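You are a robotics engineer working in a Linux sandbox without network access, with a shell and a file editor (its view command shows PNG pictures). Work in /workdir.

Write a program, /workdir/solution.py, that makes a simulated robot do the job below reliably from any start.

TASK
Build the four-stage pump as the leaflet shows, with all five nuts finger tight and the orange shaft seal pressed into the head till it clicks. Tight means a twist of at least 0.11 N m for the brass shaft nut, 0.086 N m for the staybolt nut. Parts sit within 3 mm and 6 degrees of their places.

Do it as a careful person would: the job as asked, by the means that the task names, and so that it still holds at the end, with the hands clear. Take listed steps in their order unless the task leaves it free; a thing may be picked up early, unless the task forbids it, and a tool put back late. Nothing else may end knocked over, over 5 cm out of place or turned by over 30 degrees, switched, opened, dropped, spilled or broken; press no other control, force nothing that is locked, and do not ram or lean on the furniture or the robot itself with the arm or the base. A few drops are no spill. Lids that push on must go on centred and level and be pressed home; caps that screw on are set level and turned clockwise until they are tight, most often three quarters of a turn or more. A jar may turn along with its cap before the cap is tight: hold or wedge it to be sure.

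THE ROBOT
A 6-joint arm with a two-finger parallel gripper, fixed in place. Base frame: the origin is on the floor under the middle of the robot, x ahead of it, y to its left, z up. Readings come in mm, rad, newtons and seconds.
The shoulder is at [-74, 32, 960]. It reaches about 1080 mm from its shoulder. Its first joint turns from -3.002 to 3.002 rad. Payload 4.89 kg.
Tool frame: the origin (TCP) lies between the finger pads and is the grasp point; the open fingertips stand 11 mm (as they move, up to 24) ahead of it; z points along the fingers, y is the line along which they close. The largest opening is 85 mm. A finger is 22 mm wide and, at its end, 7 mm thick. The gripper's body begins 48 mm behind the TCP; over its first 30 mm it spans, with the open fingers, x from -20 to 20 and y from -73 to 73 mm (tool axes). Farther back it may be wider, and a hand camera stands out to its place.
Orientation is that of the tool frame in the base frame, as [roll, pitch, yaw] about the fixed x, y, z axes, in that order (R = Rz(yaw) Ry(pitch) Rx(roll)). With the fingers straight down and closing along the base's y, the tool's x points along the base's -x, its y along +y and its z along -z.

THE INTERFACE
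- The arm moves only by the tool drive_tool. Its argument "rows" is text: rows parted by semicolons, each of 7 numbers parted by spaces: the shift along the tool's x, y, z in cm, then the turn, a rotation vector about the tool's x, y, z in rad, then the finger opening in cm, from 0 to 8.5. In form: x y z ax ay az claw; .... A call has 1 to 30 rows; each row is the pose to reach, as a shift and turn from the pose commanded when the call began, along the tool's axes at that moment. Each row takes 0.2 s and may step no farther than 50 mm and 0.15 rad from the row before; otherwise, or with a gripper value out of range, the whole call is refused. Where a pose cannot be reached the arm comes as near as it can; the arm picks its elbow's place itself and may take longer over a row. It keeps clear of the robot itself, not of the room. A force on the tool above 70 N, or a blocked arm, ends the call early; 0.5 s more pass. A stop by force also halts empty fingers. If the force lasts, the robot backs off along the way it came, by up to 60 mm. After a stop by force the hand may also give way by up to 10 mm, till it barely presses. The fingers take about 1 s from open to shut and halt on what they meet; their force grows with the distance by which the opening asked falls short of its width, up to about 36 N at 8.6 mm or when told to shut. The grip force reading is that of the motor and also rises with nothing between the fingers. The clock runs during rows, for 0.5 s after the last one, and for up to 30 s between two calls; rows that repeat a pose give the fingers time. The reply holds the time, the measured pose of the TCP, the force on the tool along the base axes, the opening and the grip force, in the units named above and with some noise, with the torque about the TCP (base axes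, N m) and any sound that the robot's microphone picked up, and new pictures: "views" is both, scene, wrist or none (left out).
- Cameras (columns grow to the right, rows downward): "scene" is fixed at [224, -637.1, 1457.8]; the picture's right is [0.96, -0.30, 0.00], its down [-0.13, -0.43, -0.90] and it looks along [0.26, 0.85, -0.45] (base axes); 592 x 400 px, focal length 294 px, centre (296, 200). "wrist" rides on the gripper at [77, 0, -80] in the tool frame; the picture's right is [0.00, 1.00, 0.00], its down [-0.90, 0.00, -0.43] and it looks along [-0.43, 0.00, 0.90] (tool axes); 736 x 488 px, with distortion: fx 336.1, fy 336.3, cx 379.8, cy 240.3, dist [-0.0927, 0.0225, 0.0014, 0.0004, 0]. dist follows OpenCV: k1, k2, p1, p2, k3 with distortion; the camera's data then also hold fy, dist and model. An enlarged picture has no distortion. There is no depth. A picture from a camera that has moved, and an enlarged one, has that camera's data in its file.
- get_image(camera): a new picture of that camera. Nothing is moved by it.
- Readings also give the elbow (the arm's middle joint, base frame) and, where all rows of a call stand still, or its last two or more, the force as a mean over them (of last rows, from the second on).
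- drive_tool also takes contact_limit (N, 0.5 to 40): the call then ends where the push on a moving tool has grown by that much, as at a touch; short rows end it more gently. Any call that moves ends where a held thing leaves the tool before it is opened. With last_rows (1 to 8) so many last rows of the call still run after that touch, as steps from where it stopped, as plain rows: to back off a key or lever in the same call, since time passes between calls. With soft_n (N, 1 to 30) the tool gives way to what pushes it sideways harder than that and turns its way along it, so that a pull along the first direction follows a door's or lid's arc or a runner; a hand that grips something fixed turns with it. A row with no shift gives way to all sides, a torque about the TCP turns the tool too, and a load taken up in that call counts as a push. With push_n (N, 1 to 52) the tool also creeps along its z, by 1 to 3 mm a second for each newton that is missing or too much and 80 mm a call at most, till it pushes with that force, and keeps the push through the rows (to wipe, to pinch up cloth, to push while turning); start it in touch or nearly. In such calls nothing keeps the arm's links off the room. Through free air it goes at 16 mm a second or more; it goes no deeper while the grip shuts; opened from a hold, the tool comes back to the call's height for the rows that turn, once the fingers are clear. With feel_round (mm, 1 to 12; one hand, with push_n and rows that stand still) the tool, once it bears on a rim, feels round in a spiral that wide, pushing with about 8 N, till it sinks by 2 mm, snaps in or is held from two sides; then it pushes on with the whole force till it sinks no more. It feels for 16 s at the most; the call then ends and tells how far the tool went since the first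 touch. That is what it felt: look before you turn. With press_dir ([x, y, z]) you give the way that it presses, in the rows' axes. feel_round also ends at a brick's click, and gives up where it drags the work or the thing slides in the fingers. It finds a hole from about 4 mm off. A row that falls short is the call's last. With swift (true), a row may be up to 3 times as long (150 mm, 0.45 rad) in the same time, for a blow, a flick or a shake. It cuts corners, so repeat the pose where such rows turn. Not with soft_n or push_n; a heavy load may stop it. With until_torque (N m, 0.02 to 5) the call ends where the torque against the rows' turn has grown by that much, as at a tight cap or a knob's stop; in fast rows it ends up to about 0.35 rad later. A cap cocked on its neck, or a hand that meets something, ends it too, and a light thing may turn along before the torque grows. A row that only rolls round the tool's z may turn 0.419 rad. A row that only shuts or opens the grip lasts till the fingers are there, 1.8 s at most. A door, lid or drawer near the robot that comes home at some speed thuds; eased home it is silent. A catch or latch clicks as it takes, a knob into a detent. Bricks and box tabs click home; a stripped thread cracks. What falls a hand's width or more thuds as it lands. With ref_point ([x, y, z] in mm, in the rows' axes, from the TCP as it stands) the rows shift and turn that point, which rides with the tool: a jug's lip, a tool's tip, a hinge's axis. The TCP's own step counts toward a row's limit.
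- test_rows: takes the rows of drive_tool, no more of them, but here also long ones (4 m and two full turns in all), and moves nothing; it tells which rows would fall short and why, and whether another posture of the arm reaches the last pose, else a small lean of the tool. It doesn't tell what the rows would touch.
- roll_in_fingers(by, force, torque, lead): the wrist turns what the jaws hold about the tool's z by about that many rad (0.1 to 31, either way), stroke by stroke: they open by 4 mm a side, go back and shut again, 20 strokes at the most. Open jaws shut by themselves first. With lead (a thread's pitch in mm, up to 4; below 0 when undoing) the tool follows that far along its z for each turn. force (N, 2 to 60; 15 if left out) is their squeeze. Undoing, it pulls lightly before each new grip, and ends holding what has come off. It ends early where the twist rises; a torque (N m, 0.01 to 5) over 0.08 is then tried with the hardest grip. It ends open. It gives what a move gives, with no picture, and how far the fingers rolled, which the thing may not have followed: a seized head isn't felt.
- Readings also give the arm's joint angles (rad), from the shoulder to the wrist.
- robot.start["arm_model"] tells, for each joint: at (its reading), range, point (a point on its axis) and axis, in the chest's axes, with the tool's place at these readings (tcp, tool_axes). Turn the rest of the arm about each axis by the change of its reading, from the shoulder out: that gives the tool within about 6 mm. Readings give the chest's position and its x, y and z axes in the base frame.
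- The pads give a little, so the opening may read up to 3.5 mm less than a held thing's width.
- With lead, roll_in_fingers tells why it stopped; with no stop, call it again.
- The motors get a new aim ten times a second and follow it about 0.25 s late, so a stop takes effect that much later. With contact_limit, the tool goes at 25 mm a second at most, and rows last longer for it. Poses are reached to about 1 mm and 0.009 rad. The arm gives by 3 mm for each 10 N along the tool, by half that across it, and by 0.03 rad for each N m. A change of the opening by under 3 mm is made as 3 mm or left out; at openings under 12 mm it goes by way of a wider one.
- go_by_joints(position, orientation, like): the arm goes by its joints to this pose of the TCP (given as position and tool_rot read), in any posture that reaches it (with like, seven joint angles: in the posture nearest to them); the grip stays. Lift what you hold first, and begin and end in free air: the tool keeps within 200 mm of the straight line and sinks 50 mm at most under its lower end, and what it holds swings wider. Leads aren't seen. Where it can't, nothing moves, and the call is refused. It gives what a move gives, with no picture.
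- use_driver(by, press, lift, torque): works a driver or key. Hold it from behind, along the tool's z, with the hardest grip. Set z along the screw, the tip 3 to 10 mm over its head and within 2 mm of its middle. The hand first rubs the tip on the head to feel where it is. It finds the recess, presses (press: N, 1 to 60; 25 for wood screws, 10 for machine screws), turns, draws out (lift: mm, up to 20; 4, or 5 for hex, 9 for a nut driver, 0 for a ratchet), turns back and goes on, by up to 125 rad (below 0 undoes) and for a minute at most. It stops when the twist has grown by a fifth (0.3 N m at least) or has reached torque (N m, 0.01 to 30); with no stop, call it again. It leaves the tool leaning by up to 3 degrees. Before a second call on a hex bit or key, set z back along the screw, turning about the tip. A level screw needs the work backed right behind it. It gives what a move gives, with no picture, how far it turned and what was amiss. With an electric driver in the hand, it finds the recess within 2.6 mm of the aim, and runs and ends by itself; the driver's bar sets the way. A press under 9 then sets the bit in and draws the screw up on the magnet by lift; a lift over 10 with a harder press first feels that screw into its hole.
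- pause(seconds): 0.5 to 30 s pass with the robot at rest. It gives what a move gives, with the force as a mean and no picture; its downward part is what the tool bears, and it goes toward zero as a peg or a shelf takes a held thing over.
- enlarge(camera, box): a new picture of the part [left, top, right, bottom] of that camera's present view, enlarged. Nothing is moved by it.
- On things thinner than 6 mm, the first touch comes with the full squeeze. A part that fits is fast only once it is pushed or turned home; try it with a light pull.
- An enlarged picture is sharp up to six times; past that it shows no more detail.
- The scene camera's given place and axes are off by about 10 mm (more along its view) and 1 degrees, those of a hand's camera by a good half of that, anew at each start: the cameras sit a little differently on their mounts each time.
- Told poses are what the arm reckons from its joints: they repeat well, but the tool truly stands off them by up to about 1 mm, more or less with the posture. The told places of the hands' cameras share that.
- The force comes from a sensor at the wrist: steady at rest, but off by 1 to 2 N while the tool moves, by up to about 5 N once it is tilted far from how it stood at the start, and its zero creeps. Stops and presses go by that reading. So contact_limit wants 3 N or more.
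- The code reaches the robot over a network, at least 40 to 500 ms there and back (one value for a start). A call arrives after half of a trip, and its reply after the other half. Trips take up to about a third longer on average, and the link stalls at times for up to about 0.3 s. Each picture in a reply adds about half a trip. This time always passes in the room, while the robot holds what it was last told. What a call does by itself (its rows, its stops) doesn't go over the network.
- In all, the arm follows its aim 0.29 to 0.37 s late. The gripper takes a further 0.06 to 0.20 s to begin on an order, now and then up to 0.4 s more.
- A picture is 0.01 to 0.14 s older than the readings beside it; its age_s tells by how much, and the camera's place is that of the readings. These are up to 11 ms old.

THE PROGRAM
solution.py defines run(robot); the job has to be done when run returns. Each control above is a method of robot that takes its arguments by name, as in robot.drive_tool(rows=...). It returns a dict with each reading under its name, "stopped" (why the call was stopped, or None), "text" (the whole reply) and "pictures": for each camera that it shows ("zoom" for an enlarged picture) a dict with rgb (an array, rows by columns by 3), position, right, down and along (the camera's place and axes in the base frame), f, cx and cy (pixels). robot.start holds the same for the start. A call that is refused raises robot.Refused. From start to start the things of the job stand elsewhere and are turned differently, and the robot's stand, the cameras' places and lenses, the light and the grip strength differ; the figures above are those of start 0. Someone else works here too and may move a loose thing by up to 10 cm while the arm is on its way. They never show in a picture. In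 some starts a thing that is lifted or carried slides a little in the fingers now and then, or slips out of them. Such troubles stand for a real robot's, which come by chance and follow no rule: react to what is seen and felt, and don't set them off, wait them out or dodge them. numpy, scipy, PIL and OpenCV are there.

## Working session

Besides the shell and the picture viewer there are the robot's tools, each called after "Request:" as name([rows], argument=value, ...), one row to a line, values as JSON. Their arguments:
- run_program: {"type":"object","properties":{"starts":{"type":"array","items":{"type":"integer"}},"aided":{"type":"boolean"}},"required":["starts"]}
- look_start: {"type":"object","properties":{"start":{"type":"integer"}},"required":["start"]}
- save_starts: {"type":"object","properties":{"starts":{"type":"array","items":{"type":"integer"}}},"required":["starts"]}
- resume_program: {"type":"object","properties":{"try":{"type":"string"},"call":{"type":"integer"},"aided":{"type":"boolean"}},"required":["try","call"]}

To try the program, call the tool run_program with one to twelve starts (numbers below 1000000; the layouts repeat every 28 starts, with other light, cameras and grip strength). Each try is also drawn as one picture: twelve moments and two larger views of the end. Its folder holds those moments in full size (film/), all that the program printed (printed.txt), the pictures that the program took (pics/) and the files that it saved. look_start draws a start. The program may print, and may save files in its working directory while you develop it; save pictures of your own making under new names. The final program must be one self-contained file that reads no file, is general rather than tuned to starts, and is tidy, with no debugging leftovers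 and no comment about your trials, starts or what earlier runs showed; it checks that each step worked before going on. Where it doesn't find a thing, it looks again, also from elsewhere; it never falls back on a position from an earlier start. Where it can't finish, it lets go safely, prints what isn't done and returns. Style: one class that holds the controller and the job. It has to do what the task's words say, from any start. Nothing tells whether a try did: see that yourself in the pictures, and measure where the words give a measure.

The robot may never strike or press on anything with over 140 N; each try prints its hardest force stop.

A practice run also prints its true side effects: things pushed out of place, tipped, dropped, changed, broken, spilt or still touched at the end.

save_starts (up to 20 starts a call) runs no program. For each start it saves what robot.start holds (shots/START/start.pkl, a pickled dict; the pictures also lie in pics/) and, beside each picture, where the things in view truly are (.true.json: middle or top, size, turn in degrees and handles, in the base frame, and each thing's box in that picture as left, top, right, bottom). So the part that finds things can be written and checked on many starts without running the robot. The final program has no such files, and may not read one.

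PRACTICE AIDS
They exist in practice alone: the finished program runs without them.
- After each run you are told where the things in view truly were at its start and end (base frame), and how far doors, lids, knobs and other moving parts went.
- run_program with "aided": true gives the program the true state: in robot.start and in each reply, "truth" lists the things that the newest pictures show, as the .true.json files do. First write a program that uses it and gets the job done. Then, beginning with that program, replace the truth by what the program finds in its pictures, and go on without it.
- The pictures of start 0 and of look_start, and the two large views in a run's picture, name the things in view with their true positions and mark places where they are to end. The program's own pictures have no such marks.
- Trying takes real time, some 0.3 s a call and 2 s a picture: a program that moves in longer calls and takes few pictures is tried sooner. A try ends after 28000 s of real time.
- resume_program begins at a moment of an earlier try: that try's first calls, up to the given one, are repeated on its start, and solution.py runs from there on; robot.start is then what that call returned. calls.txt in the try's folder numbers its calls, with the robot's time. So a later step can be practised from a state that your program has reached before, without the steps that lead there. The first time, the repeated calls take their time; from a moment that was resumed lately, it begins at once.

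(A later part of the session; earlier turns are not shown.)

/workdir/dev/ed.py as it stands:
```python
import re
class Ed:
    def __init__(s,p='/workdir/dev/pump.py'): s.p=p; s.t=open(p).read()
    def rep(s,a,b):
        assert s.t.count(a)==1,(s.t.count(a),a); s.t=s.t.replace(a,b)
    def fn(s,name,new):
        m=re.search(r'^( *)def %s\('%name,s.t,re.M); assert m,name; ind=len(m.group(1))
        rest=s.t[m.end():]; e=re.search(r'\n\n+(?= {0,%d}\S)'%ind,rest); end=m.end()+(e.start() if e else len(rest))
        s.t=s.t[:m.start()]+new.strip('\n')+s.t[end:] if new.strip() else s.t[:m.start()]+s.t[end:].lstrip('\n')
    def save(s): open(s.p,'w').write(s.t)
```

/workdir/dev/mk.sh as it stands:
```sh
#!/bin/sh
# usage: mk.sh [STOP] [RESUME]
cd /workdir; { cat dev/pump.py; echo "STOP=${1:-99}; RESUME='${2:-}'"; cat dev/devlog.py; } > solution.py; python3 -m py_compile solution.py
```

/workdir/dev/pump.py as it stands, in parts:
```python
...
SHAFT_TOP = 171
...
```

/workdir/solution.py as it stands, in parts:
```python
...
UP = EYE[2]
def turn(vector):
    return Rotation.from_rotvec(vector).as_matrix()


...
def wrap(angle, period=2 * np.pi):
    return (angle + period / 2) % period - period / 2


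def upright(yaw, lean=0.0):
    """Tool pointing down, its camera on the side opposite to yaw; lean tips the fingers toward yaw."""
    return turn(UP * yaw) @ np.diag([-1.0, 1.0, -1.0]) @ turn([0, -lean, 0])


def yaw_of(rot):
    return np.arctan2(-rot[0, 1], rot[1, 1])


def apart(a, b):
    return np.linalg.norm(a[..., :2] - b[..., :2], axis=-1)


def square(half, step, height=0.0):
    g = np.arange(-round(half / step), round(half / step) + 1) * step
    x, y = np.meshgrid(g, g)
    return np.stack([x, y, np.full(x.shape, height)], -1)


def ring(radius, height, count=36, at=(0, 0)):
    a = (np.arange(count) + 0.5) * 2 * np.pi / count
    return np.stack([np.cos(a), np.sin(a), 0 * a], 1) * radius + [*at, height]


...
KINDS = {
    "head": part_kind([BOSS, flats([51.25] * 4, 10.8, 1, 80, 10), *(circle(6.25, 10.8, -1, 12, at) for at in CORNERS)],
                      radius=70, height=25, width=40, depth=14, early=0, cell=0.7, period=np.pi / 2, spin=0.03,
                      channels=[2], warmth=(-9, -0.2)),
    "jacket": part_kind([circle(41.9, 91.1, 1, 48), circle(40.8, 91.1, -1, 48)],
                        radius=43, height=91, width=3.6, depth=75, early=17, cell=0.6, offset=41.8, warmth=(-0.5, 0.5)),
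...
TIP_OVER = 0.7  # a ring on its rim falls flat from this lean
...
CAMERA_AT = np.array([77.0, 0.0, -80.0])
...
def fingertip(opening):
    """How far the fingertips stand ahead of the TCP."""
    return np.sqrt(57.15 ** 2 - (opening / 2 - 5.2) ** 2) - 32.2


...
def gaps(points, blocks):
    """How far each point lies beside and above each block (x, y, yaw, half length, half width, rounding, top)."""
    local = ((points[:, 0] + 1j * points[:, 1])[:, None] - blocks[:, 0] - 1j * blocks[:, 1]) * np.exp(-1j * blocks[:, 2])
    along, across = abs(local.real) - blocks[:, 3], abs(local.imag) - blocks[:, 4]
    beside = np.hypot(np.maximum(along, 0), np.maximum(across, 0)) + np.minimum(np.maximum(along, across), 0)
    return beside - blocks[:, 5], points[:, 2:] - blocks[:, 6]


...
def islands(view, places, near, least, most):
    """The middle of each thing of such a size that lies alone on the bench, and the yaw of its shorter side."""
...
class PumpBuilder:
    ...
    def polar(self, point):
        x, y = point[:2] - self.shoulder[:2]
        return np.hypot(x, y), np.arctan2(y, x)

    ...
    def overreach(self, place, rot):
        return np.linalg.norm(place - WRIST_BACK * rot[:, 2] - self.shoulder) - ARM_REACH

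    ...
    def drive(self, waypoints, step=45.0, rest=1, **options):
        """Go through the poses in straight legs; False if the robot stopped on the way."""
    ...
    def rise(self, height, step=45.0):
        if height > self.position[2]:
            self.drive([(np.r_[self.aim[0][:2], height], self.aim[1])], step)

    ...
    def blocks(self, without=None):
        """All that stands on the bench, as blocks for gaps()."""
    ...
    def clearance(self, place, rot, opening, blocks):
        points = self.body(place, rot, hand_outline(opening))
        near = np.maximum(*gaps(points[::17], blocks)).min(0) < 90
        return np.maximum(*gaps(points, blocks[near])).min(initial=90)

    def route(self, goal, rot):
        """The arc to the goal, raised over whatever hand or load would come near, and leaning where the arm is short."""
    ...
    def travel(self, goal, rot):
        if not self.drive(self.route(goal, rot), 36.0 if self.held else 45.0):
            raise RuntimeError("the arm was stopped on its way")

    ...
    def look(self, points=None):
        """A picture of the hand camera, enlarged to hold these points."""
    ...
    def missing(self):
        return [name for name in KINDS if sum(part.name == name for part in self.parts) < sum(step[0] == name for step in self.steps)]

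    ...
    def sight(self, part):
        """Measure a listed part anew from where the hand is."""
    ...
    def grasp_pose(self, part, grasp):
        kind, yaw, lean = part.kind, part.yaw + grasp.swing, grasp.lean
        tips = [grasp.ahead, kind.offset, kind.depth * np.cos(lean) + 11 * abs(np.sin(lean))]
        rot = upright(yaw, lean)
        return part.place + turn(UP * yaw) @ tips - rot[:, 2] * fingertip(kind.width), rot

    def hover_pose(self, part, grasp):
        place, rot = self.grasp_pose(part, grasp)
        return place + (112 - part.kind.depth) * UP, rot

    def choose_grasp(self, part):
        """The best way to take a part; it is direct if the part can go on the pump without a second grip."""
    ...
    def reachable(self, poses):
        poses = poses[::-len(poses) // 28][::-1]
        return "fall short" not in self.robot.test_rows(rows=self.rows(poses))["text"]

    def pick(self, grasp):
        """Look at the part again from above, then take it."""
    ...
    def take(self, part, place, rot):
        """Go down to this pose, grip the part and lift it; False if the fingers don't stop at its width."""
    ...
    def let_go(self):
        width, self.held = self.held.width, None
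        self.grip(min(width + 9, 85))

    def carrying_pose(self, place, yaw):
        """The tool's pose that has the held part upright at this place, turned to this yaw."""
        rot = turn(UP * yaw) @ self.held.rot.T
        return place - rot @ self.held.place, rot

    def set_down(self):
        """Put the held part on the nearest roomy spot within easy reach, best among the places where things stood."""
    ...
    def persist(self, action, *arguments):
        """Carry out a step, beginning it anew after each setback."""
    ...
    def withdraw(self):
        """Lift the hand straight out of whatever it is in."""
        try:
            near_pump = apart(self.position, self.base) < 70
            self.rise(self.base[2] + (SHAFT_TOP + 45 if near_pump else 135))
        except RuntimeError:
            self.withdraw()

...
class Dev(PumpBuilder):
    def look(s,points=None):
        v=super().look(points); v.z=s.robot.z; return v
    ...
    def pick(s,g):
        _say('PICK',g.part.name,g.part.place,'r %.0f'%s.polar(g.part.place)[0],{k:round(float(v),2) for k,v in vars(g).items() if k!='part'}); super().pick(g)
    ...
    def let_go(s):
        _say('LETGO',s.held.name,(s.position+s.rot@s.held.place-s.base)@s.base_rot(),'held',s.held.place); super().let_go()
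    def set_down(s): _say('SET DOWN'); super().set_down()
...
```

```bash
cd /workdir; grep -v "test would\|fit identify" runs/051_start21/log.txt | sed -n '14,200p' | cut -c1-170 | grep -A32 -m1 LETGO | cut -c1-170; grep -v "test would\|fit identify" runs/051_start21/log.txt | grep -B3 -A8 "w 22.1" | cut -c1-200 | head -24
```

```text
  67  109.9 LETGO staybolt nut [259.72  29.97   6.44] held [ 0.48 -0.   28.84]
  68  109.9     drive  [ 564.8 -374.5  762.6] F [1.8, -0.2, 1.3] w 25.9 
  69  111.5     drive  [ 565.2 -374.3  866.1] F [0.8, -0.2, 0.7] w 25.9 
  69  113.1 SURVEY ['staybolt nut'] 0.0
  70  113.1     drive  [ 474.3 -305.8 1100.8] F [-0.5, 0.6, -0.3] w 85.1 
  76  117.3     drive  [ 457.8  -81.3 1100.2] F [-0.4, 0.5, 0.0] w 85.1 
  81  125.4 SURVEYED missing ['staybolt nut'] 18 base [ 514.82 -100.45  740.23] 0.002640882583921833
  83  125.4     drive  [ 621.9 -331.3  889.9] F [-0.4, 0.7, -0.3] w 85.1 
  85  135.4     drive  [ 546.8 -358.1  856. ] F [-0.4, 0.8, 0.4] w 32.6 
  86  139.3     drive {'contact_limit': 6} [ 545.7 -358.   771.3] F [-0.4, -0.2, 0.3] w 32.6 
  87  143.8     drive  [ 546.8 -358.4  779.1] F [-0.9, 3.2, 17.3] w 9.9 
  88  145.9     drive  [ 546.8 -358.4  779.2] F [0.1, 0.1, -0.6] w 32.3 
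  89  148.1     drive  [ 547.4 -358.6  856. ] F [-0.2, 0.2, 0.3] w 32.3 
  90  153.1     drive {'contact_limit': 6} [ 546.9 -357.5  770.9] F [-0.3, 0.1, 0.7] w 32.3 
  91  157.8     drive  [ 546.9 -357.5  771. ] F [-0.1, 0.5, 0.9] w 9.9 
  92  159.8     drive  [ 546.9 -357.5  771. ] F [0.1, 0.3, 0.1] w 32.3 
  92  161.6 PICK shaft nut [546.32 315.44 740.23] r 580 {'swing': 1.05, 'lean': 0.6, 'ahead': 6.0, 'direct': 0.0, 'opening': 30.7, 'cost': 0.73}
  93  161.6     drive  [619.5 153.7 876.3] F [-0.1, 0.5, -0.2] w 32.3 
  94  168.4     drive  [542.4 308.5 878.3] F [0.8, 0.6, 0.6] w 32.3 
  95  171.0 fit sight shaft nut 0.94 [546.83 314.57 740.22] d [ 0.51 -0.87 -0.01] turn [0.   0.   0.18]
  96  171.0     drive {'contact_limit': 6} [542.7 307.4 769.1] F [0.7, 0.4, 1.4] w 32.3 
  97  176.7     drive  [542.7 307.4 769. ] F [0.5, 0.8, 1.1] w 18.9 
  98  178.8     drive  [542.6 307.3 789.3] F [1.2, 0.0, 1.3] w 18.9 
  98  180.4 SET DOWN
 100  180.4     drive  [564.1 270.6 792.3] F [-0.3, -0.2, 1.3] w 18.9 
 101  185.5     drive {'contact_limit': 5} [564.3 270.4 762.6] F [0.1, 0.0, 1.0] w 18.9 stopped in row 1: the force on the tool changed by as much as was asked; the comma
 101  187.8 LETGO shaft nut [-359.77   29.85    4.85] held [-1.38  0.03 29.15]
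 102  187.8     drive  [564.2 270.4 762.5] F [-0.1, -0.1, 0.0] w 28.2 
 103  189.4     drive  [564.4 270.5 867.6] F [-0.8, -0.1, 0.5] w 28.2 
 103  191.0 SURVEY ['shaft nut', 'staybolt nut'] 0.0
 104  191.0     drive  [ 463.2  217.9 1100.1] F [-0.2, 1.0, 0.4] w 85.1 
 110  195.1     drive  [ 455.5  -81.9 1100. ] F [-0.4, 0.5, 0.5] w 85.1 
 115  204.7 SURVEYED missing ['shaft nut', 'staybolt nut'] 17 base [ 514.82 -100.45  740.23] 0.002640882583921833
 117  204.7     drive  [551.5 342.3 890.4] F [0.1, 0.5, 0.7] w 85.1 
 119  217.2     drive  [540.7 263.9 856.1] F [0.3, 0.3, -0.1] w 34.9 
 120  220.7     drive {'contact_limit': 6} [541.1 264.3 770.9] F [-0.3, 0.1, 0.6] w 34.9 
 121  225.3     drive  [541.1 264.3 771. ] F [-0.3, -0.2, 0.8] w 22.1 
 122  227.3     drive  [540.8 264.4 791.2] F [-0.4, 0.1, -0.6] w 22.1 
 122  228.9 SET DOWN
 124  228.9     drive  [539.6 259.1 808.1] F [-0.3, -0.1, 0.1] w 0.0 stopped in row 6: the held thing left the tool; the commanded pose is now the measured one
 125  231.2     drive  [539.6 259.3 874.8] F [-0.4, 0.6, 0.3] w 0.0 
 125  232.6 PICK seal [ 346.45 -139.44  740.23] r 319 {'swing': 5.41, 'lean': 0.6, 'ahead': 6.0, 'direct': 0.0, 'opening': 35.9, 'cost': 0.02}
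 126  232.6     drive  [407.5 -88.9 909.3] F [-1.0, 0.1, 0.9] w 35.8 out of reach, approached as far as the arm can: row 13 (row 13: the arm would meet the robot's body; short by 9.0 mm and 0.017 rad)
```

```bash
cd /workdir; python3 - <<'E'
import sys; sys.path.insert(0,'dev')
from ed import Ed
e=Ed()
e.fn('pick_off_rim','''
    def pick_off_rim(self, name):
        """Look for a small part that came to rest on its rim, and take it by its faces so that it will be set down flat."""
        kind = Record(**{**vars(KINDS[name]), "width": KINDS[name].height})
        for speck in self.specks:
            if kind.radius > 15 or any(apart(speck, part.place) < 20 for part in self.parts):
                continue
            heading, cells = self.heading(speck), square(35, 0.4, 10) + speck
            self.travel(speck + 150 * UP - CAMERA_AT[0] * upright(heading + 1.2)[:, 0], upright(heading + 1.2))
            shapes = islands(self.look(ring(42, 10) + speck), cells, apart(cells, speck) < 25, 9, 32)
            for (middle, yaw), quarter in product(shapes, (np.pi / 2, 0)):
                part = Record(name=name, kind=kind, place=np.r_[middle, speck[2] + kind.radius], yaw=0.0)
                place = np.r_[middle, speck[2] + 5 + fingertip(kind.width)]
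                rot, self.opening = upright(heading + wrap(yaw + quarter - heading, np.pi)), 36.0
                self.travel(place + 85 * UP, rot)
                if self.take(part, place, rot):
                    self.held.rot = (upright(0) @ turn([TIP_OVER, 0, 0])).T
                    self.held.place -= self.held.rot @ [0, -7, kind.radius]
                    return True
        return False
''')
e.rep("""        self.parts.append(Record(name=held.name, kind=held.kind, place=spot, yaw=yaw, foiled=[]))
""","""        self.parts.append(Record(name=held.name, kind=KINDS[held.name], place=spot, yaw=yaw, foiled=[]))
        self.drive([(self.aim[0] - 20 * rot[:, 2], rot)])
""")
e.save()
import numpy as np, pump
r=pump.upright(0)@pump.turn([0.7,0,0]); print('tool z',r[:,2])
E
cat > dev/exp.py <<'E'

def _things(s):
    T=s.robot.truth or []; return T.get('things',[]) if isinstance(T,dict) else T
def lay(s,name):
    part=min((p for p in s.parts if p.name==name),key=lambda p:abs(apart(p.place,s.shoulder)-650)-0.5*min(apart(p.place,s.base),200))
    kind=part.kind; best=None
    for k in range(0,36,6 if kind.period else 1):
        g=Record(part=part,swing=k*np.pi/18,lean=0.6,ahead=6,direct=False,opening=kind.width+12,cost=0); place,rot=s.grasp_pose(part,g)
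        g.cost=abs(wrap(yaw_of(rot)-s.heading(place)))+50*(s.clearance(place,rot,g.opening,s.blocks(part))<5)+50*(s.overreach(place+110*UP,rot)>-10)
        if best is None or g.cost<best.cost: best=g
    if best.cost>50: return
    s.pick(best); h=s.held; centre=h.place+h.rot@(kind.height/2*UP)
    h.rot=upright(0,0.6-np.pi/2).T; h.place=centre-h.rot@(kind.width/2*UP)
    spots=s.bench_cells; blocks=s.blocks(); beside=gaps(spots,blocks)[0].min(1)
    inside=Delaunay(np.array(s.finds)[:,:2]).find_simplex(spots[:,:2])>=0
    cost=apart(spots,s.position)+999*(beside<45)+999*~inside+3*abs(apart(spots,s.shoulder)-650)
    for spot,sw in product(spots[cost.argsort()[:600:5]],(1.7,-1.7,2.3,-2.3)):
        place,rot=s.carrying_pose(spot,s.polar(spot)[1]+sw)
        if s.clearance(place,rot,30,blocks)>14 and s.reachable(s.route(place,rot)+[(place+110*UP,rot)]): break
    else: raise LookupError('no room to lay')
    s.travel(place+35*UP,rot); s.drive([(place-8*UP,rot)],contact_limit=5); s.let_go(); s.rise(place[2]+110)
    return spot
def _tilts(s,n,at):
    s.robot.get_image(camera='wrist')
    return [((np.array(t['centre'])-at).round().tolist(),t['tilt']) for t in _things(s) if n.split()[0] in t['name'] and apart(np.array(t['centre']),at)<40]
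def _install(s,name,seat):
    global STATIONS
    STATIONS=STATIONS[:1]
    for n in ('staybolt nut','shaft nut','seal','sleeve'):
        try:
            at=lay(s,n)
            if at is None: continue
        except RuntimeError as e:
            print(n,'LAYERR',e); s.withdraw()
            if s.held: break
            continue
        try:
            s.last_seen=at; s.persist(s.survey)
            print(n,'missing',s.missing(),'specks',len(s.specks),end=' ')
            if n in s.missing():
                if s.persist(s.pick_off_rim,n):
                    print('w',s.held.width,end=' '); s.set_down(); p=s.parts[-1]
                    g=s.choose_grasp(p); s.opening=g.opening; s.travel(*s.hover_pose(p,g)); print(_tilts(s,n,p.place),end=' '); s.sight(p); print('seen',end='')
                else: print('NOT FOUND'); break
            print()
        except RuntimeError as e:
            print(n,'ERR',e); s.withdraw()
            if s.held: break
    raise LookupError('checked')
Dev.install=_install
Dev.give_up=lambda s,t: print(t)
E
sh dev/mk.sh; cat dev/exp.py >> solution.py; python3 -m py_compile solution.py
```

```text
tool z [ 0.         -0.64421769 -0.76484219]
```

Request:
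run_program(starts=[21,6,63,75,89,71], aided=true)

```text
start 21: the program ran to its end; ended at 357 s after 176 calls; force stops 0; side effects: none; picture: runs/052_start21/film.png
truly, at the start (base frame, mm): stage chamber middle [592.0, 58.0, 753.0], turned 129.0 degrees; stage impeller middle [548.0, -262.0, 746.0], turned 47.0 degrees; spacer sleeve middle [755.0, 21.0, 745.0], turned 25.0 degrees; stage chamber middle [626.0, 171.0, 753.0], turned -85.0 degrees; stage impeller middle [678.0, -577.0, 746.0], turned -170.0 degrees; spacer sleeve middle [338.0, -90.0, 745.0], turned -3.0 degrees; stage chamber middle [469.0, 103.0, 753.0], turned 87.0 degrees; stage impeller middle [647.0, -97.0, 746.0], turned 143.0 degrees; spacer sleeve middle [815.0, 194.0, 745.0], turned 162.0 degrees; stage chamber middle [359.0, 114.0, 753.0], turned 137.0 degrees; stage impeller middle [406.0, -561.0, 746.0], turned -25.0 degrees; outer jacket middle [539.0, 402.0, 786.0], turned 101.0 degrees; pump head middle [678.0, -271.0, 752.0], turned 140.0 degrees; orange shaft seal middle [346.0, -139.0, 745.0], turned -125.0 degrees; staybolt nut middle [423.0, -426.0, 745.0], turned 147.0 degrees; staybolt nut middle [443.0, -336.0, 745.0], turned -65.0 degrees
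truly, at the end (base frame, mm): stage chamber middle [592.0, 58.0, 753.0], turned 129.0 degrees; stage impeller middle [548.0, -262.0, 746.0], turned 47.0 degrees; spacer sleeve middle [515.0, -400.0, 745.0], turned -49.0 degrees; stage chamber middle [626.0, 171.0, 753.0], turned -85.0 degrees; stage impeller middle [678.0, -577.0, 746.0], turned -170.0 degrees; stage impeller middle [406.0, -561.0, 746.0], turned -25.0 degrees; outer jacket middle [538.0, 402.0, 786.0], turned 101.0 degrees; pump head middle [678.0, -271.0, 752.0], turned 140.0 degrees; staybolt nut middle [423.0, -426.0, 745.0], turned 147.0 degrees; staybolt nut middle [443.0, -336.0, 745.0], turned -65.0 degrees; staybolt nut middle [671.0, -380.0, 745.0], turned 105.0 degrees; staybolt nut middle [594.0, -402.0, 745.0], turned 143.0 degrees
staybolt nut missing ['staybolt nut'] specks 4 w 9.9 [([-1.0, -2.0, 5.0], 0)] seen
shaft nut missing ['shaft nut'] specks 1 w 10.9 [([0.0, 0.0, 5.0], 0)] seen
seal LAYERR the arm was stopped on its way
sleeve missing ['sleeve'] specks 6 w 9.9 [([-0.0, 0.0, 5.0], 0)] seen
checked
[]

start 6: the program ran to its end; ended at 356 s after 168 calls; force stops 4, the hardest at 94 N; side effects: none; picture: runs/052_start6/film.png
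truly, at the start (base frame, mm): stage chamber middle [76.0, 770.0, 753.0], turned -117.0 degrees; stage impeller middle [668.0, 236.0, 746.0], turned 157.0 degrees; stage chamber middle [396.0, 942.0, 753.0], turned -3.0 degrees; stage impeller middle [343.0, 447.0, 746.0], turned 103.0 degrees; spacer sleeve middle [526.0, 648.0, 745.0], turned 121.0 degrees; stage chamber middle [329.0, 827.0, 753.0], turned -49.0 degrees; stage impeller middle [783.0, 371.0, 746.0], turned 22.0 degrees; spacer sleeve middle [410.0, 748.0, 745.0], turned 145.0 degrees; stage chamber middle [253.0, 652.0, 753.0], turned -108.0 degrees; stage impeller middle [537.0, 360.0, 746.0], turned 8.0 degrees; outer jacket middle [99.0, 911.0, 786.0], turned 43.0 degrees; pump head middle [840.0, 253.0, 752.0], turned -62.0 degrees; brass shaft nut middle [295.0, 560.0, 745.0], turned -173.0 degrees; orange shaft seal middle [473.0, 701.0, 745.0], turned -47.0 degrees; staybolt nut middle [558.0, 758.0, 745.0], turned 162.0 degrees; staybolt nut middle [609.0, 300.0, 745.0], turned 48.0 degrees
truly, at the end (base frame, mm): stage chamber middle [76.0, 770.0, 753.0], turned -117.0 degrees; stage impeller middle [668.0, 236.0, 746.0], turned 157.0 degrees; spacer sleeve middle [184.0, 780.0, 745.0], turned 65.0 degrees; stage chamber middle [396.0, 942.0, 753.0], turned -3.0 degrees; stage impeller middle [343.0, 447.0, 746.0], turned 103.0 degrees; spacer sleeve middle [526.0, 648.0, 745.0], turned 121.0 degrees; stage chamber middle [329.0, 827.0, 753.0], turned -49.0 degrees; stage impeller middle [783.0, 371.0, 746.0], turned 22.0 degrees; spacer sleeve middle [410.0, 748.0, 745.0], turned 145.0 degrees; stage chamber middle [253.0, 652.0, 753.0], turned -108.0 degrees; stage impeller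 middle [537.0, 360.0, 746.0], turned 8.0 degrees; outer jacket middle [99.0, 911.0, 786.0], turned 43.0 degrees; pump head middle [840.0, 253.0, 752.0], turned -62.0 degrees; brass shaft nut middle [725.0, 469.0, 745.0], turned 34.0 degrees; orange shaft seal middle [549.0, 504.0, 752.0], turned -142.0 degrees; staybolt nut middle [558.0, 758.0, 745.0], turned 162.0 degrees
staybolt nut missing ['staybolt nut'] specks 6 w 10.1 [([0.0, -2.0, 5.0], 0)] seen
shaft nut missing ['shaft nut'] specks 7 w 10.9 [([1.0, -1.0, 5.0], 0)] seen
seal missing ['seal'] specks 8 the same step went wrong again and again
['0:the arm was stopped on its way', '0:the arm was stopped on its way', '0:the arm was stopped on its way', '0:the arm was stopped on its way', '0:the arm was stopped on its way', '0:the arm was stopped on its way', '0:the arm was stopped on its way', '0:the arm was stopped on its way', '0:the arm was stopped on its way', '0:the arm was stopped on its way']

start 63: the program ran to its end; ended at 358 s after 195 calls; force stops 0; side effects: none; picture: runs/052_start63/film.png
truly, at the start (base frame, mm): stage chamber middle [618.0, -370.0, 753.0], turned 173.0 degrees; stage impeller middle [279.0, -326.0, 746.0], turned 159.0 degrees; spacer sleeve middle [303.0, -494.0, 745.0], turned 157.0 degrees; stage chamber middle [548.0, -112.0, 753.0], turned -109.0 degrees; stage impeller middle [387.0, -551.0, 746.0], turned -43.0 degrees; spacer sleeve middle [279.0, -120.0, 745.0], turned 2.0 degrees; stage chamber middle [502.0, -241.0, 753.0], turned 13.0 degrees; stage impeller middle [296.0, -231.0, 746.0], turned 151.0 degrees; stage chamber middle [370.0, -118.0, 753.0], turned -72.0 degrees; stage impeller middle [487.0, -696.0, 746.0], turned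 -16.0 degrees; outer jacket middle [475.0, 10.0, 786.0], turned 173.0 degrees; pump head middle [553.0, -543.0, 752.0], turned 52.0 degrees; brass shaft nut middle [610.0, 54.0, 745.0], turned -88.0 degrees; orange shaft seal middle [256.0, -486.0, 745.0], turned -177.0 degrees; staybolt nut middle [524.0, -796.0, 745.0], turned 35.0 degrees; staybolt nut middle [338.0, -794.0, 745.0], turned 16.0 degrees
truly, at the end (base frame, mm): stage chamber middle [618.0, -370.0, 753.0], turned 173.0 degrees; stage impeller middle [279.0, -326.0, 746.0], turned 159.0 degrees; stage chamber middle [548.0, -112.0, 753.0], turned -109.0 degrees; stage impeller middle [387.0, -551.0, 746.0], turned -43.0 degrees; spacer sleeve middle [279.0, -120.0, 745.0], turned 2.0 degrees; stage chamber middle [502.0, -241.0, 753.0], turned 13.0 degrees; stage impeller middle [296.0, -231.0, 746.0], turned 151.0 degrees; spacer sleeve middle [375.0, -680.0, 745.0], turned 151.0 degrees; stage chamber middle [370.0, -118.0, 753.0], turned -72.0 degrees; stage impeller middle [487.0, -696.0, 746.0], turned -16.0 degrees; outer jacket middle [475.0, 10.0, 786.0], turned 173.0 degrees; pump head middle [553.0, -543.0, 752.0], turned 52.0 degrees; brass shaft nut middle [608.0, 26.0, 745.0], turned 153.0 degrees; orange shaft seal middle [363.0, -730.0, 745.0], turned 103.0 degrees; staybolt nut middle [524.0, -796.0, 745.0], turned 35.0 degrees; staybolt nut middle [303.0, -718.0, 745.0], turned -132.0 degrees
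staybolt nut missing ['staybolt nut'] specks 6 w 10.0 [([-1.0, 2.0, 5.0], 0)] seen
shaft nut missing [] specks 1 
seal missing ['seal'] specks 7 w 10.0 [([-1.0, 0.0, 5.0], 0)] seen
sleeve missing ['sleeve'] specks 8 w 10.0 [([1.0, 0.0, 5.0], 0)] seen
checked
[]

start 75: the program ran to its end; ended at 408 s after 218 calls; force stops 0; side effects: none; picture: runs/052_start75/film.png
truly, at the start (base frame, mm): stage chamber middle [794.0, -545.0, 753.0], turned -102.0 degrees; stage impeller middle [387.0, -483.0, 746.0], turned -146.0 degrees; spacer sleeve middle [670.0, -309.0, 745.0], turned -138.0 degrees; stage chamber middle [930.0, -423.0, 753.0], turned 112.0 degrees; stage impeller middle [465.0, -419.0, 746.0], turned 4.0 degrees; spacer sleeve middle [650.0, -218.0, 745.0], turned -16.0 degrees; stage chamber middle [689.0, -453.0, 753.0], turned 114.0 degrees; stage impeller middle [309.0, -848.0, 746.0], turned 116.0 degrees; spacer sleeve middle [709.0, -184.0, 745.0], turned -116.0 degrees; stage chamber middle [570.0, -367.0, 753.0], turned -35.0 degrees; stage impeller middle [298.0, -616.0, 746.0], turned -51.0 degrees; outer jacket middle [975.0, -223.0, 786.0], turned -144.0 degrees; pump head middle [649.0, -668.0, 752.0], turned 64.0 degrees; orange shaft seal middle [482.0, -759.0, 745.0], turned -106.0 degrees; staybolt nut middle [448.0, -603.0, 745.0], turned -83.0 degrees; staybolt nut middle [407.0, -739.0, 745.0], turned -146.0 degrees
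truly, at the end (base frame, mm): stage chamber middle [794.0, -545.0, 753.0], turned -102.0 degrees; stage impeller middle [387.0, -483.0, 746.0], turned -146.0 degrees; spacer sleeve middle [670.0, -309.0, 745.0], turned -138.0 degrees; stage chamber middle [930.0, -423.0, 753.0], turned 112.0 degrees; stage impeller middle [465.0, -419.0, 746.0], turned 4.0 degrees; spacer sleeve middle [629.0, -245.0, 745.0], turned -105.0 degrees; stage chamber middle [689.0, -453.0, 753.0], turned 114.0 degrees; stage impeller middle [309.0, -848.0, 746.0], turned 116.0 degrees; spacer sleeve middle [709.0, -184.0, 745.0], turned -116.0 degrees; stage chamber middle [570.0, -367.0, 753.0], turned -35.0 degrees; stage impeller middle [298.0, -616.0, 746.0], turned -51.0 degrees; outer jacket middle [975.0, -223.0, 786.0], turned -144.0 degrees; pump head middle [649.0, -668.0, 752.0], turned 64.0 degrees; brass shaft nut middle [743.0, -272.0, 745.0], turned -23.0 degrees; orange shaft seal middle [334.0, -759.0, 745.0], turned 161.0 degrees; staybolt nut middle [407.0, -739.0, 745.0], turned -146.0 degrees
staybolt nut missing ['staybolt nut'] specks 4 w 10.0 [([1.0, 0.0, 5.0], 0)] seen
shaft nut missing ['shaft nut'] specks 5 w 10.8 [([2.0, 1.0, 5.0], 180)] seen
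seal missing ['seal'] specks 7 w 10.0 [([-0.0, -1.0, 5.0], 0)] seen
sleeve missing ['sleeve'] specks 6 w 10.0 [([1.0, -1.0, 5.0], 0)] seen
checked
[]

start 89: the program ran to its end; ended at 184 s after 98 calls; force stops 0; side effects: none; picture: runs/052_start89/film.png
truly, at the start (base frame, mm): stage chamber middle [383.0, 485.0, 753.0], turned 89.0 degrees; stage impeller middle [495.0, 366.0, 746.0], turned 52.0 degrees; stage chamber middle [523.0, 815.0, 753.0], turned -133.0 degrees; stage impeller middle [998.0, 247.0, 746.0], turned 53.0 degrees; stage chamber middle [476.0, 662.0, 753.0], turned 134.0 degrees; stage impeller middle [903.0, 340.0, 746.0], turned -130.0 degrees; stage chamber middle [662.0, 653.0, 753.0], turned -167.0 degrees; stage impeller middle [692.0, 456.0, 746.0], turned 133.0 degrees; outer jacket middle [343.0, 852.0, 786.0], turned -103.0 degrees; pump head middle [832.0, 477.0, 752.0], turned 64.0 degrees; brass shaft nut middle [468.0, 869.0, 745.0], turned -19.0 degrees; orange shaft seal middle [862.0, 180.0, 745.0], turned -88.0 degrees; staybolt nut middle [864.0, 247.0, 745.0], turned -165.0 degrees; staybolt nut middle [713.0, 560.0, 745.0], turned 152.0 degrees; staybolt nut middle [729.0, 298.0, 745.0], turned 71.0 degrees; staybolt nut middle [632.0, 336.0, 745.0], turned -139.0 degrees
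truly, at the end (base frame, mm): stage chamber middle [383.0, 485.0, 753.0], turned 89.0 degrees; stage impeller middle [495.0, 366.0, 746.0], turned 52.0 degrees; spacer sleeve middle [421.0, 717.0, 745.0], turned 179.0 degrees; stage chamber middle [523.0, 815.0, 753.0], turned -133.0 degrees; stage impeller middle [998.0, 247.0, 746.0], turned 53.0 degrees; spacer sleeve middle [384.0, 752.0, 745.0], turned -108.0 degrees; stage chamber middle [476.0, 662.0, 753.0], turned 134.0 degrees; stage impeller middle [903.0, 340.0, 746.0], turned -130.0 degrees; spacer sleeve middle [400.0, 602.0, 745.0], turned 49.0 degrees; stage chamber middle [662.0, 653.0, 753.0], turned -167.0 degrees; stage impeller middle [692.0, 456.0, 746.0], turned 133.0 degrees; outer jacket middle [343.0, 852.0, 786.0], turned -103.0 degrees; pump head middle [832.0, 477.0, 752.0], turned 64.0 degrees; brass shaft nut middle [468.0, 869.0, 745.0], turned -19.0 degrees
staybolt nut missing [] specks 2 
seal missing [] specks 3 
sleeve LAYERR the grip missed the sleeve
checked
[]

start 71: the program ran to its end; ended at 406 s after 193 calls; force stops 0; side effects: none; picture: runs/052_start71/film.png
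truly, at the start (base frame, mm): stage chamber middle [458.0, 764.0, 753.0], turned 79.0 degrees; stage impeller middle [618.0, 793.0, 746.0], turned 139.0 degrees; spacer sleeve middle [479.0, 400.0, 745.0], turned -79.0 degrees; stage chamber middle [411.0, 896.0, 753.0], turned -78.0 degrees; stage impeller middle [409.0, 457.0, 746.0], turned 170.0 degrees; spacer sleeve middle [319.0, 543.0, 745.0], turned 137.0 degrees; stage chamber middle [281.0, 622.0, 753.0], turned 71.0 degrees; stage impeller middle [632.0, 317.0, 746.0], turned 18.0 degrees; spacer sleeve middle [90.0, 837.0, 745.0], turned 80.0 degrees; stage chamber middle [195.0, 746.0, 753.0], turned 75.0 degrees; stage impeller middle [629.0, 446.0, 746.0], turned -44.0 degrees; outer jacket middle [235.0, 937.0, 786.0], turned 70.0 degrees; pump head middle [686.0, 560.0, 752.0], turned -59.0 degrees; brass shaft nut middle [340.0, 681.0, 745.0], turned 95.0 degrees; orange shaft seal middle [546.0, 512.0, 745.0], turned -27.0 degrees; staybolt nut middle [784.0, 249.0, 745.0], turned 15.0 degrees
truly, at the end (base frame, mm): stage chamber middle [458.0, 764.0, 753.0], turned 79.0 degrees; stage impeller middle [618.0, 793.0, 746.0], turned 139.0 degrees; stage chamber middle [411.0, 896.0, 753.0], turned -78.0 degrees; stage impeller middle [409.0, 457.0, 746.0], turned 170.0 degrees; spacer sleeve middle [739.0, 399.0, 745.0], turned 12.0 degrees; stage chamber middle [281.0, 622.0, 753.0], turned 71.0 degrees; stage impeller middle [632.0, 317.0, 746.0], turned 18.0 degrees; spacer sleeve middle [90.0, 837.0, 745.0], turned 80.0 degrees; stage chamber middle [195.0, 746.0, 753.0], turned 75.0 degrees; stage impeller middle [629.0, 446.0, 746.0], turned -44.0 degrees; outer jacket middle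 [235.0, 937.0, 786.0], turned 70.0 degrees; pump head middle [686.0, 560.0, 752.0], turned -59.0 degrees; brass shaft nut middle [344.0, 752.0, 745.0], turned -51.0 degrees; orange shaft seal middle [731.0, 306.0, 745.0], turned -139.0 degrees; staybolt nut middle [784.0, 249.0, 745.0], turned 15.0 degrees; staybolt nut middle [816.0, 503.0, 745.0], turned 103.0 degrees
staybolt nut missing [] specks 3 
shaft nut missing ['shaft nut'] specks 3 w 10.8 [([0.0, -2.0, 5.0], 180)] seen
seal missing ['seal'] specks 2 w 10.0 [([-1.0, -2.0, 5.0], 0)] seen
sleeve missing ['sleeve'] specks 5 w 10.0 [([-0.0, -1.0, 5.0], 0)] seen
checked
[]
```

```bash
cd /workdir; grep -v "test would\|fit identify" runs/052_start6/log.txt | tail -42 | head -20 | cut -c1-230; grep -m1 SURVEYED runs/052_start6/log.txt; grep -B6 -A3 -m1 "SURVEY \['sleeve" runs/052_start89/log.txt | cut -c1-200;  tail -12 runs/052_start89/log.txt | cut -c1-200; grep -v "test would\|fit identify" runs/052_start21/log.txt | grep -A6 "PICK seal" | cut -c1-260
```

```text
 129  277.2     drive {'contact_limit': 5} [720.9 474.5 766.1] F [-0.8, 0.8, 1.6] w 10.9 stopped in row 2: the force on the tool changed by as much as was asked; the commanded pose now lies on the row's line, as far along as the t
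 129  279.9 LETGO shaft nut [279.64 129.89   0.41] held [ 0.39 12.44 22.61]
 130  279.9     drive  [720.9 474.6 766.6] F [-0.4, 0.9, 2.7] w 20.7 
 131  281.7     drive  [713.4 485.5 780.9] F [-0.4, 0.6, 0.3] w 20.7 
 132  283.2     drive  [713.6 485.1 875.4] F [-0.9, 0.6, 0.1] w 20.4 
 134  285.0     drive  [724.2 469.6 876.9] F [0.1, 0.0, 0.5] w 34.4 
 136  288.5 fit sight shaft nut 0.98 [724.54 469.72 740.39] d [ 0.73 -0.19 -0.  ] turn [ 0.    0.   -1.35]
 136  288.5 PICK seal [474.35 701.69 740.39] r 815 {'swing': 5.59, 'lean': 0.6, 'ahead': 6.0, 'direct': 0.0, 'opening': 35.9, 'cost': 1.58}
 137  288.5     drive  [468.5 707.3 878.6] F [-0.1, 1.0, 0.4] w 34.4 
 138  294.5 fit sight seal 0.92 [472.73 701.92 740.4 ] d [-1.62  0.23  0.01] turn [0. 0. 0.]
 139  294.5     drive {'contact_limit': 6} [467.4 707.4 769.4] F [-0.3, 1.5, 0.8] w 34.4 
 140  300.6     drive  [467.5 707.5 769.6] F [0.1, 1.2, 1.3] w 23.5 
 141  302.6     drive  [467.3 707.3 789.4] F [-0.6, 2.0, 0.0] w 23.5 
 143  304.5     drive  [562.  487.1 795.2] F [0.3, -0.8, 1.1] w 23.5 
 144  311.2     drive {'contact_limit': 5} [562.2 487.  763. ] F [0.1, -0.2, 1.7] w 23.5 stopped in row 1: the force on the tool changed by as much as was asked; the commanded pose now lies on the row's line, as far along as the t
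 144  313.9 LETGO seal [129.9   30.16   2.97] held [-2.51 -0.   31.03]
 145  313.9     drive  [562.2 487.  763. ] F [-0.3, -0.3, 1.3] w 32.8 
 146  315.7     drive  [562.1 486.9 870.4] F [0.3, -1.5, 0.6] w 32.8 
 146  317.5 SURVEY ['seal'] 0.0
 147  317.5     drive  [ 484.7  440.1 1100.7] F [0.3, -0.4, 0.0] w 85.1 
  57   97.2 SURVEYED missing [] 19 base [434.17 576.73 740.39] 0.7828015510862584
  86  159.3     drive  [ 566.1  253.  1100.4] F [0.0, -0.4, 0.0] w 85.2 
  92  165.2 fit identify seal 0.92 [649.29 275.03 741.04] d [-0.16  0.04  0.46] turn [0. 0. 0.]
  92  165.2 fit identify shaft nut 0.36 [647.87 272.72 740.6 ] d [-1.58 -2.27  0.02] turn [ 0.    0.   -0.59]
  92  165.2 TILTED orange shaft seal [ 215.6  -112.81    4.42] 180
  92  165.2 SURVEYED missing [] 19 base [576.17 506.18 740.58] 0.7860158567973542
  92  165.2 PICK sleeve [332.47 660.94 740.58] r 715 {'swing': 1.05, 'lean': 0.6, 'ahead': 6.0, 'direct': 0.0, 'opening': 32.8, 'cost': 0.06}
  93  165.2     drive  [327.9 653.2 879.2] F [-1.8, 0.4, -0.7] w 32.8 
  94  173.2 fit sight sleeve 0.80 [332.43 660.72 740.62] d [-0.04 -0.22  0.03] turn [0. 0. 0.]
  95  173.2     drive {'contact_limit': 6} [328.1 653.7 768.7] F [-1.8, 0.7, -0.9] w 32.8 
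  96  178.8     drive  [328.1 653.7 768.7] F [-1.9, 0.7, -0.7] w 0.0 
  97  180.7     drive  [328.1 653.7 768.7] F [-1.9, 0.8, -0.8] w 32.8 
  98  182.6     drive  [327.8 653.6 875.9] F [-1.6, 1.1, -1.3] w 32.8 
 135  266.4 PICK seal [ 346.69 -139.37  740.06] r 319 {'swing': 5.41, 'lean': 0.6, 'ahead': 6.0, 'direct': 0.0, 'opening': 35.9, 'cost': 0.02}
 136  266.4     drive  [ 392.2 -116.7  900.1] F [0.2, 0.0, -0.5] w 34.6 out of reach, approached as far as the arm can: row 18 (row 18: the arm would meet the robot's body; short by 9.0 mm and 0.017 rad)
 136  272.1 PICK sleeve [755.55  21.56 740.06] r 696 {'swing': 5.24, 'lean': 0.6, 'ahead': 6.0, 'direct': 0.0, 'opening': 32.8, 'cost': 0.89}
 137  272.1     drive  [751.4  27.8 876.9] F [-1.6, 0.5, 0.0] w 34.6 
 138  277.0 fit sight sleeve 0.66 [755.34  20.56 740.07] d [-0.22 -0.99  0.02] turn [0. 0. 0.]
 139  277.0     drive {'contact_limit': 6} [751.1  26.8 767.6] F [-1.9, 0.8, 0.4] w 34.6 
 140  282.6     drive  [751.1  26.7 767.6] F [-1.8, 0.3, 0.4] w 20.8 
```

```bash
cd /workdir; grep -v "test would\|fit identify" runs/052_start6/log.txt | tail -23 | head -9 | cut -c1-330; grep -v "test would\|fit identify" runs/052_start6/log.txt | tail -5 | cut -c1-330; tail -14 runs/052_start6/calls.txt | cut -c1-160
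```

```text
 147  317.5     drive  [ 484.7  440.1 1100.7] F [0.3, -0.4, 0.0] w 85.1 
 153  323.4     drive  [ 405.8  522.5 1100.5] F [-0.1, -0.2, 0.2] w 85.1 
 158  330.0 SURVEYED missing ['seal'] 18 base [434.17 576.73 740.39] 0.7828015510862584
 159  330.0     drive  [531.  581.1 903.1] F [0.1, -1.4, 1.4] w 85.1 stops so far: 1, the hardest at 70 N | stopped in row 14: the force on the tool passed its limit at 70 N (the readings are from after the stop); the commanded pose is now
 159  338.1 SETBACK the arm was stopped on its way
 160  338.1     drive  [528.1 581.3 901.2] F [-10.1, -5.2, 24.6] w 86.8 stops so far: 1, the hardest at 70 N
 160  340.1 SETBACK the arm was stopped on its way
 161  340.1     drive  [530.7 581.5 901.6] F [-15.7, -10.3, 44.4] w 86.8 stops so far: 1, the hardest at 70 N
 161  342.0 SETBACK the arm was stopped on its way
 166  351.5 SETBACK the arm was stopped on its way
 167  351.5     drive  [531.2 581.3 901.1] F [-19.0, -11.0, 65.4] w 86.8 stops so far: 3, the hardest at 94 N
 167  353.4 SETBACK the arm was stopped on its way
 168  353.4     drive  [532.3 582.2 902.5] F [0.8, -3.2, 6.1] w 86.0 stops so far: 4, the hardest at 94 N | stopped in row 4: the force on the tool passed its limit at 94 N (the readings are from after the stop); the commanded pose is now 
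 168  355.3 SETBACK the arm was stopped on its way
155 331.5 s enlarge
156 332.2 s enlarge
157 332.9 s enlarge
158 333.6 s enlarge
159 338.1 s drive_tool
160 340.1 s drive_tool
161 342.0 s drive_tool
162 343.9 s drive_tool
163 345.7 s drive_tool
164 347.6 s drive_tool
165 349.6 s drive_tool
166 351.5 s drive_tool
167 353.4 s drive_tool
168 355.3 s drive_tool
```

View /workdir/runs/052_start6/film.png

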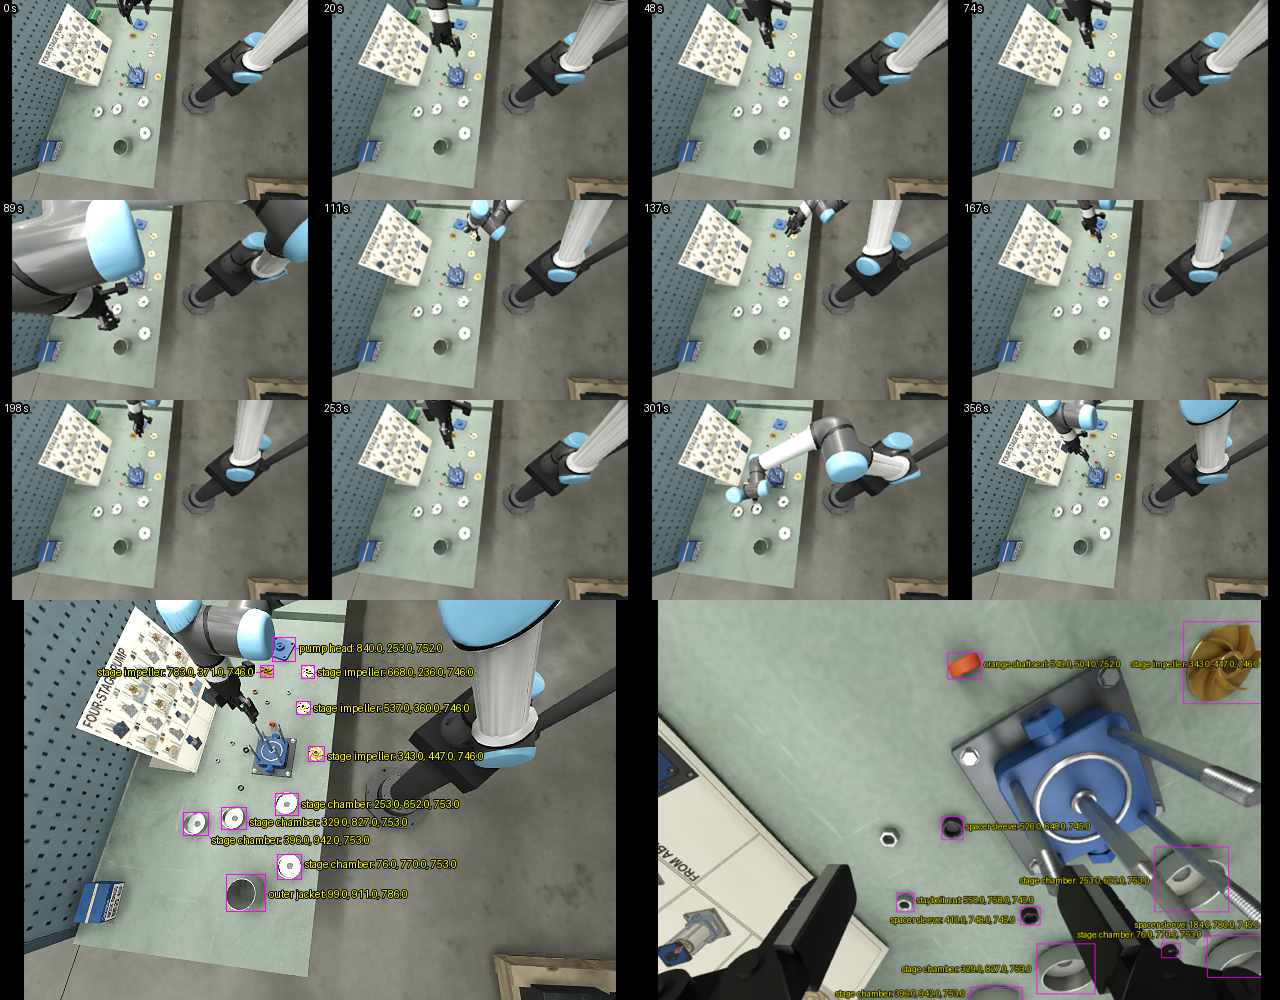

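```bash
cd /workdir; python3 - <<'E'
import sys; sys.path.insert(0,'dev')
from ed import Ed
e=Ed()
e.fn('pick_off_rim','''
    def pick_off_rim(self, name):
        """Look for a small part that came to rest on its rim, and take it by its faces so that it will be set down flat."""
        kind = Record(**{**vars(KINDS[name]), "width": KINDS[name].height})
        for speck in self.specks:
            if kind.radius > 15 or any(apart(speck, part.place) < 20 for part in self.parts):
                continue
            heading, cells = self.heading(speck), square(35, 0.4, 10) + speck
            rot = upright(heading + np.pi / 2)
            self.travel(speck + OVERHEAD * UP - CAMERA_AT[0] * rot[:, 0], rot)
            shapes = islands(self.look(ring(42, 10) + speck), cells, apart(cells, speck) < 25, 9, 32)
            for (middle, yaw), quarter in product(shapes, (np.pi / 2, 0)):
                place = np.r_[middle, speck[2] + 5 + fingertip(kind.width)]
                rot, self.opening = upright(heading + wrap(yaw + quarter - heading, np.pi)), 32.0
                if self.clearance(place, rot, self.opening, self.blocks()) < 3:
                    continue
                self.travel(place + 85 * UP, rot)
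                if self.take(Record(name=name, kind=kind, place=np.r_[middle, speck[2] + kind.radius], yaw=0.0), place, rot):
                    self.held.rot = (upright(0) @ turn([TIP_OVER, 0, 0])).T
                    self.held.place -= self.held.rot @ [0, -7, kind.radius]
                    return True
        return False
''')
e.rep("SHAFT_TOP = 171\n","SHAFT_TOP = 171\nOVERHEAD = SHAFT_TOP + 45  # the fingers clear the pump at this height\n")
e.t=e.t.replace("self.base[2] + SHAFT_TOP + 45","self.base[2] + OVERHEAD").replace("self.base[2] + SHAFT_TOP + 40","self.base[2] + OVERHEAD")
e.rep("""            near_pump = apart(self.position, self.base) < 70
            self.rise(self.base[2] + (SHAFT_TOP + 45 if near_pump else 135))""","""            self.rise(self.base[2] + (OVERHEAD if apart(self.position, self.base) < 130 else 135))""")
e.save()
E
grep -n "OVERHEAD" dev/pump.py; sh dev/mk.sh; cat dev/exp.py >> solution.py; python3 -m py_compile solution.py
```

```text
117:OVERHEAD = SHAFT_TOP + 45  # the fingers clear the pump at this height
740:            self.travel(speck + OVERHEAD * UP - CAMERA_AT[0] * rot[:, 0], rot)
942:        self.rise(self.base[2] + OVERHEAD)
946:            self.travel(np.r_[seat[:2], self.base[2] + OVERHEAD] + 25 * rot[:, 0], rot)
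979:        self.travel(np.r_[seat[:2], self.base[2] + OVERHEAD], upright(self.yaw + angle))
984:        self.rise(self.base[2] + OVERHEAD)
1035:            self.rise(self.base[2] + (OVERHEAD if apart(self.position, self.base) < 130 else 135))
```

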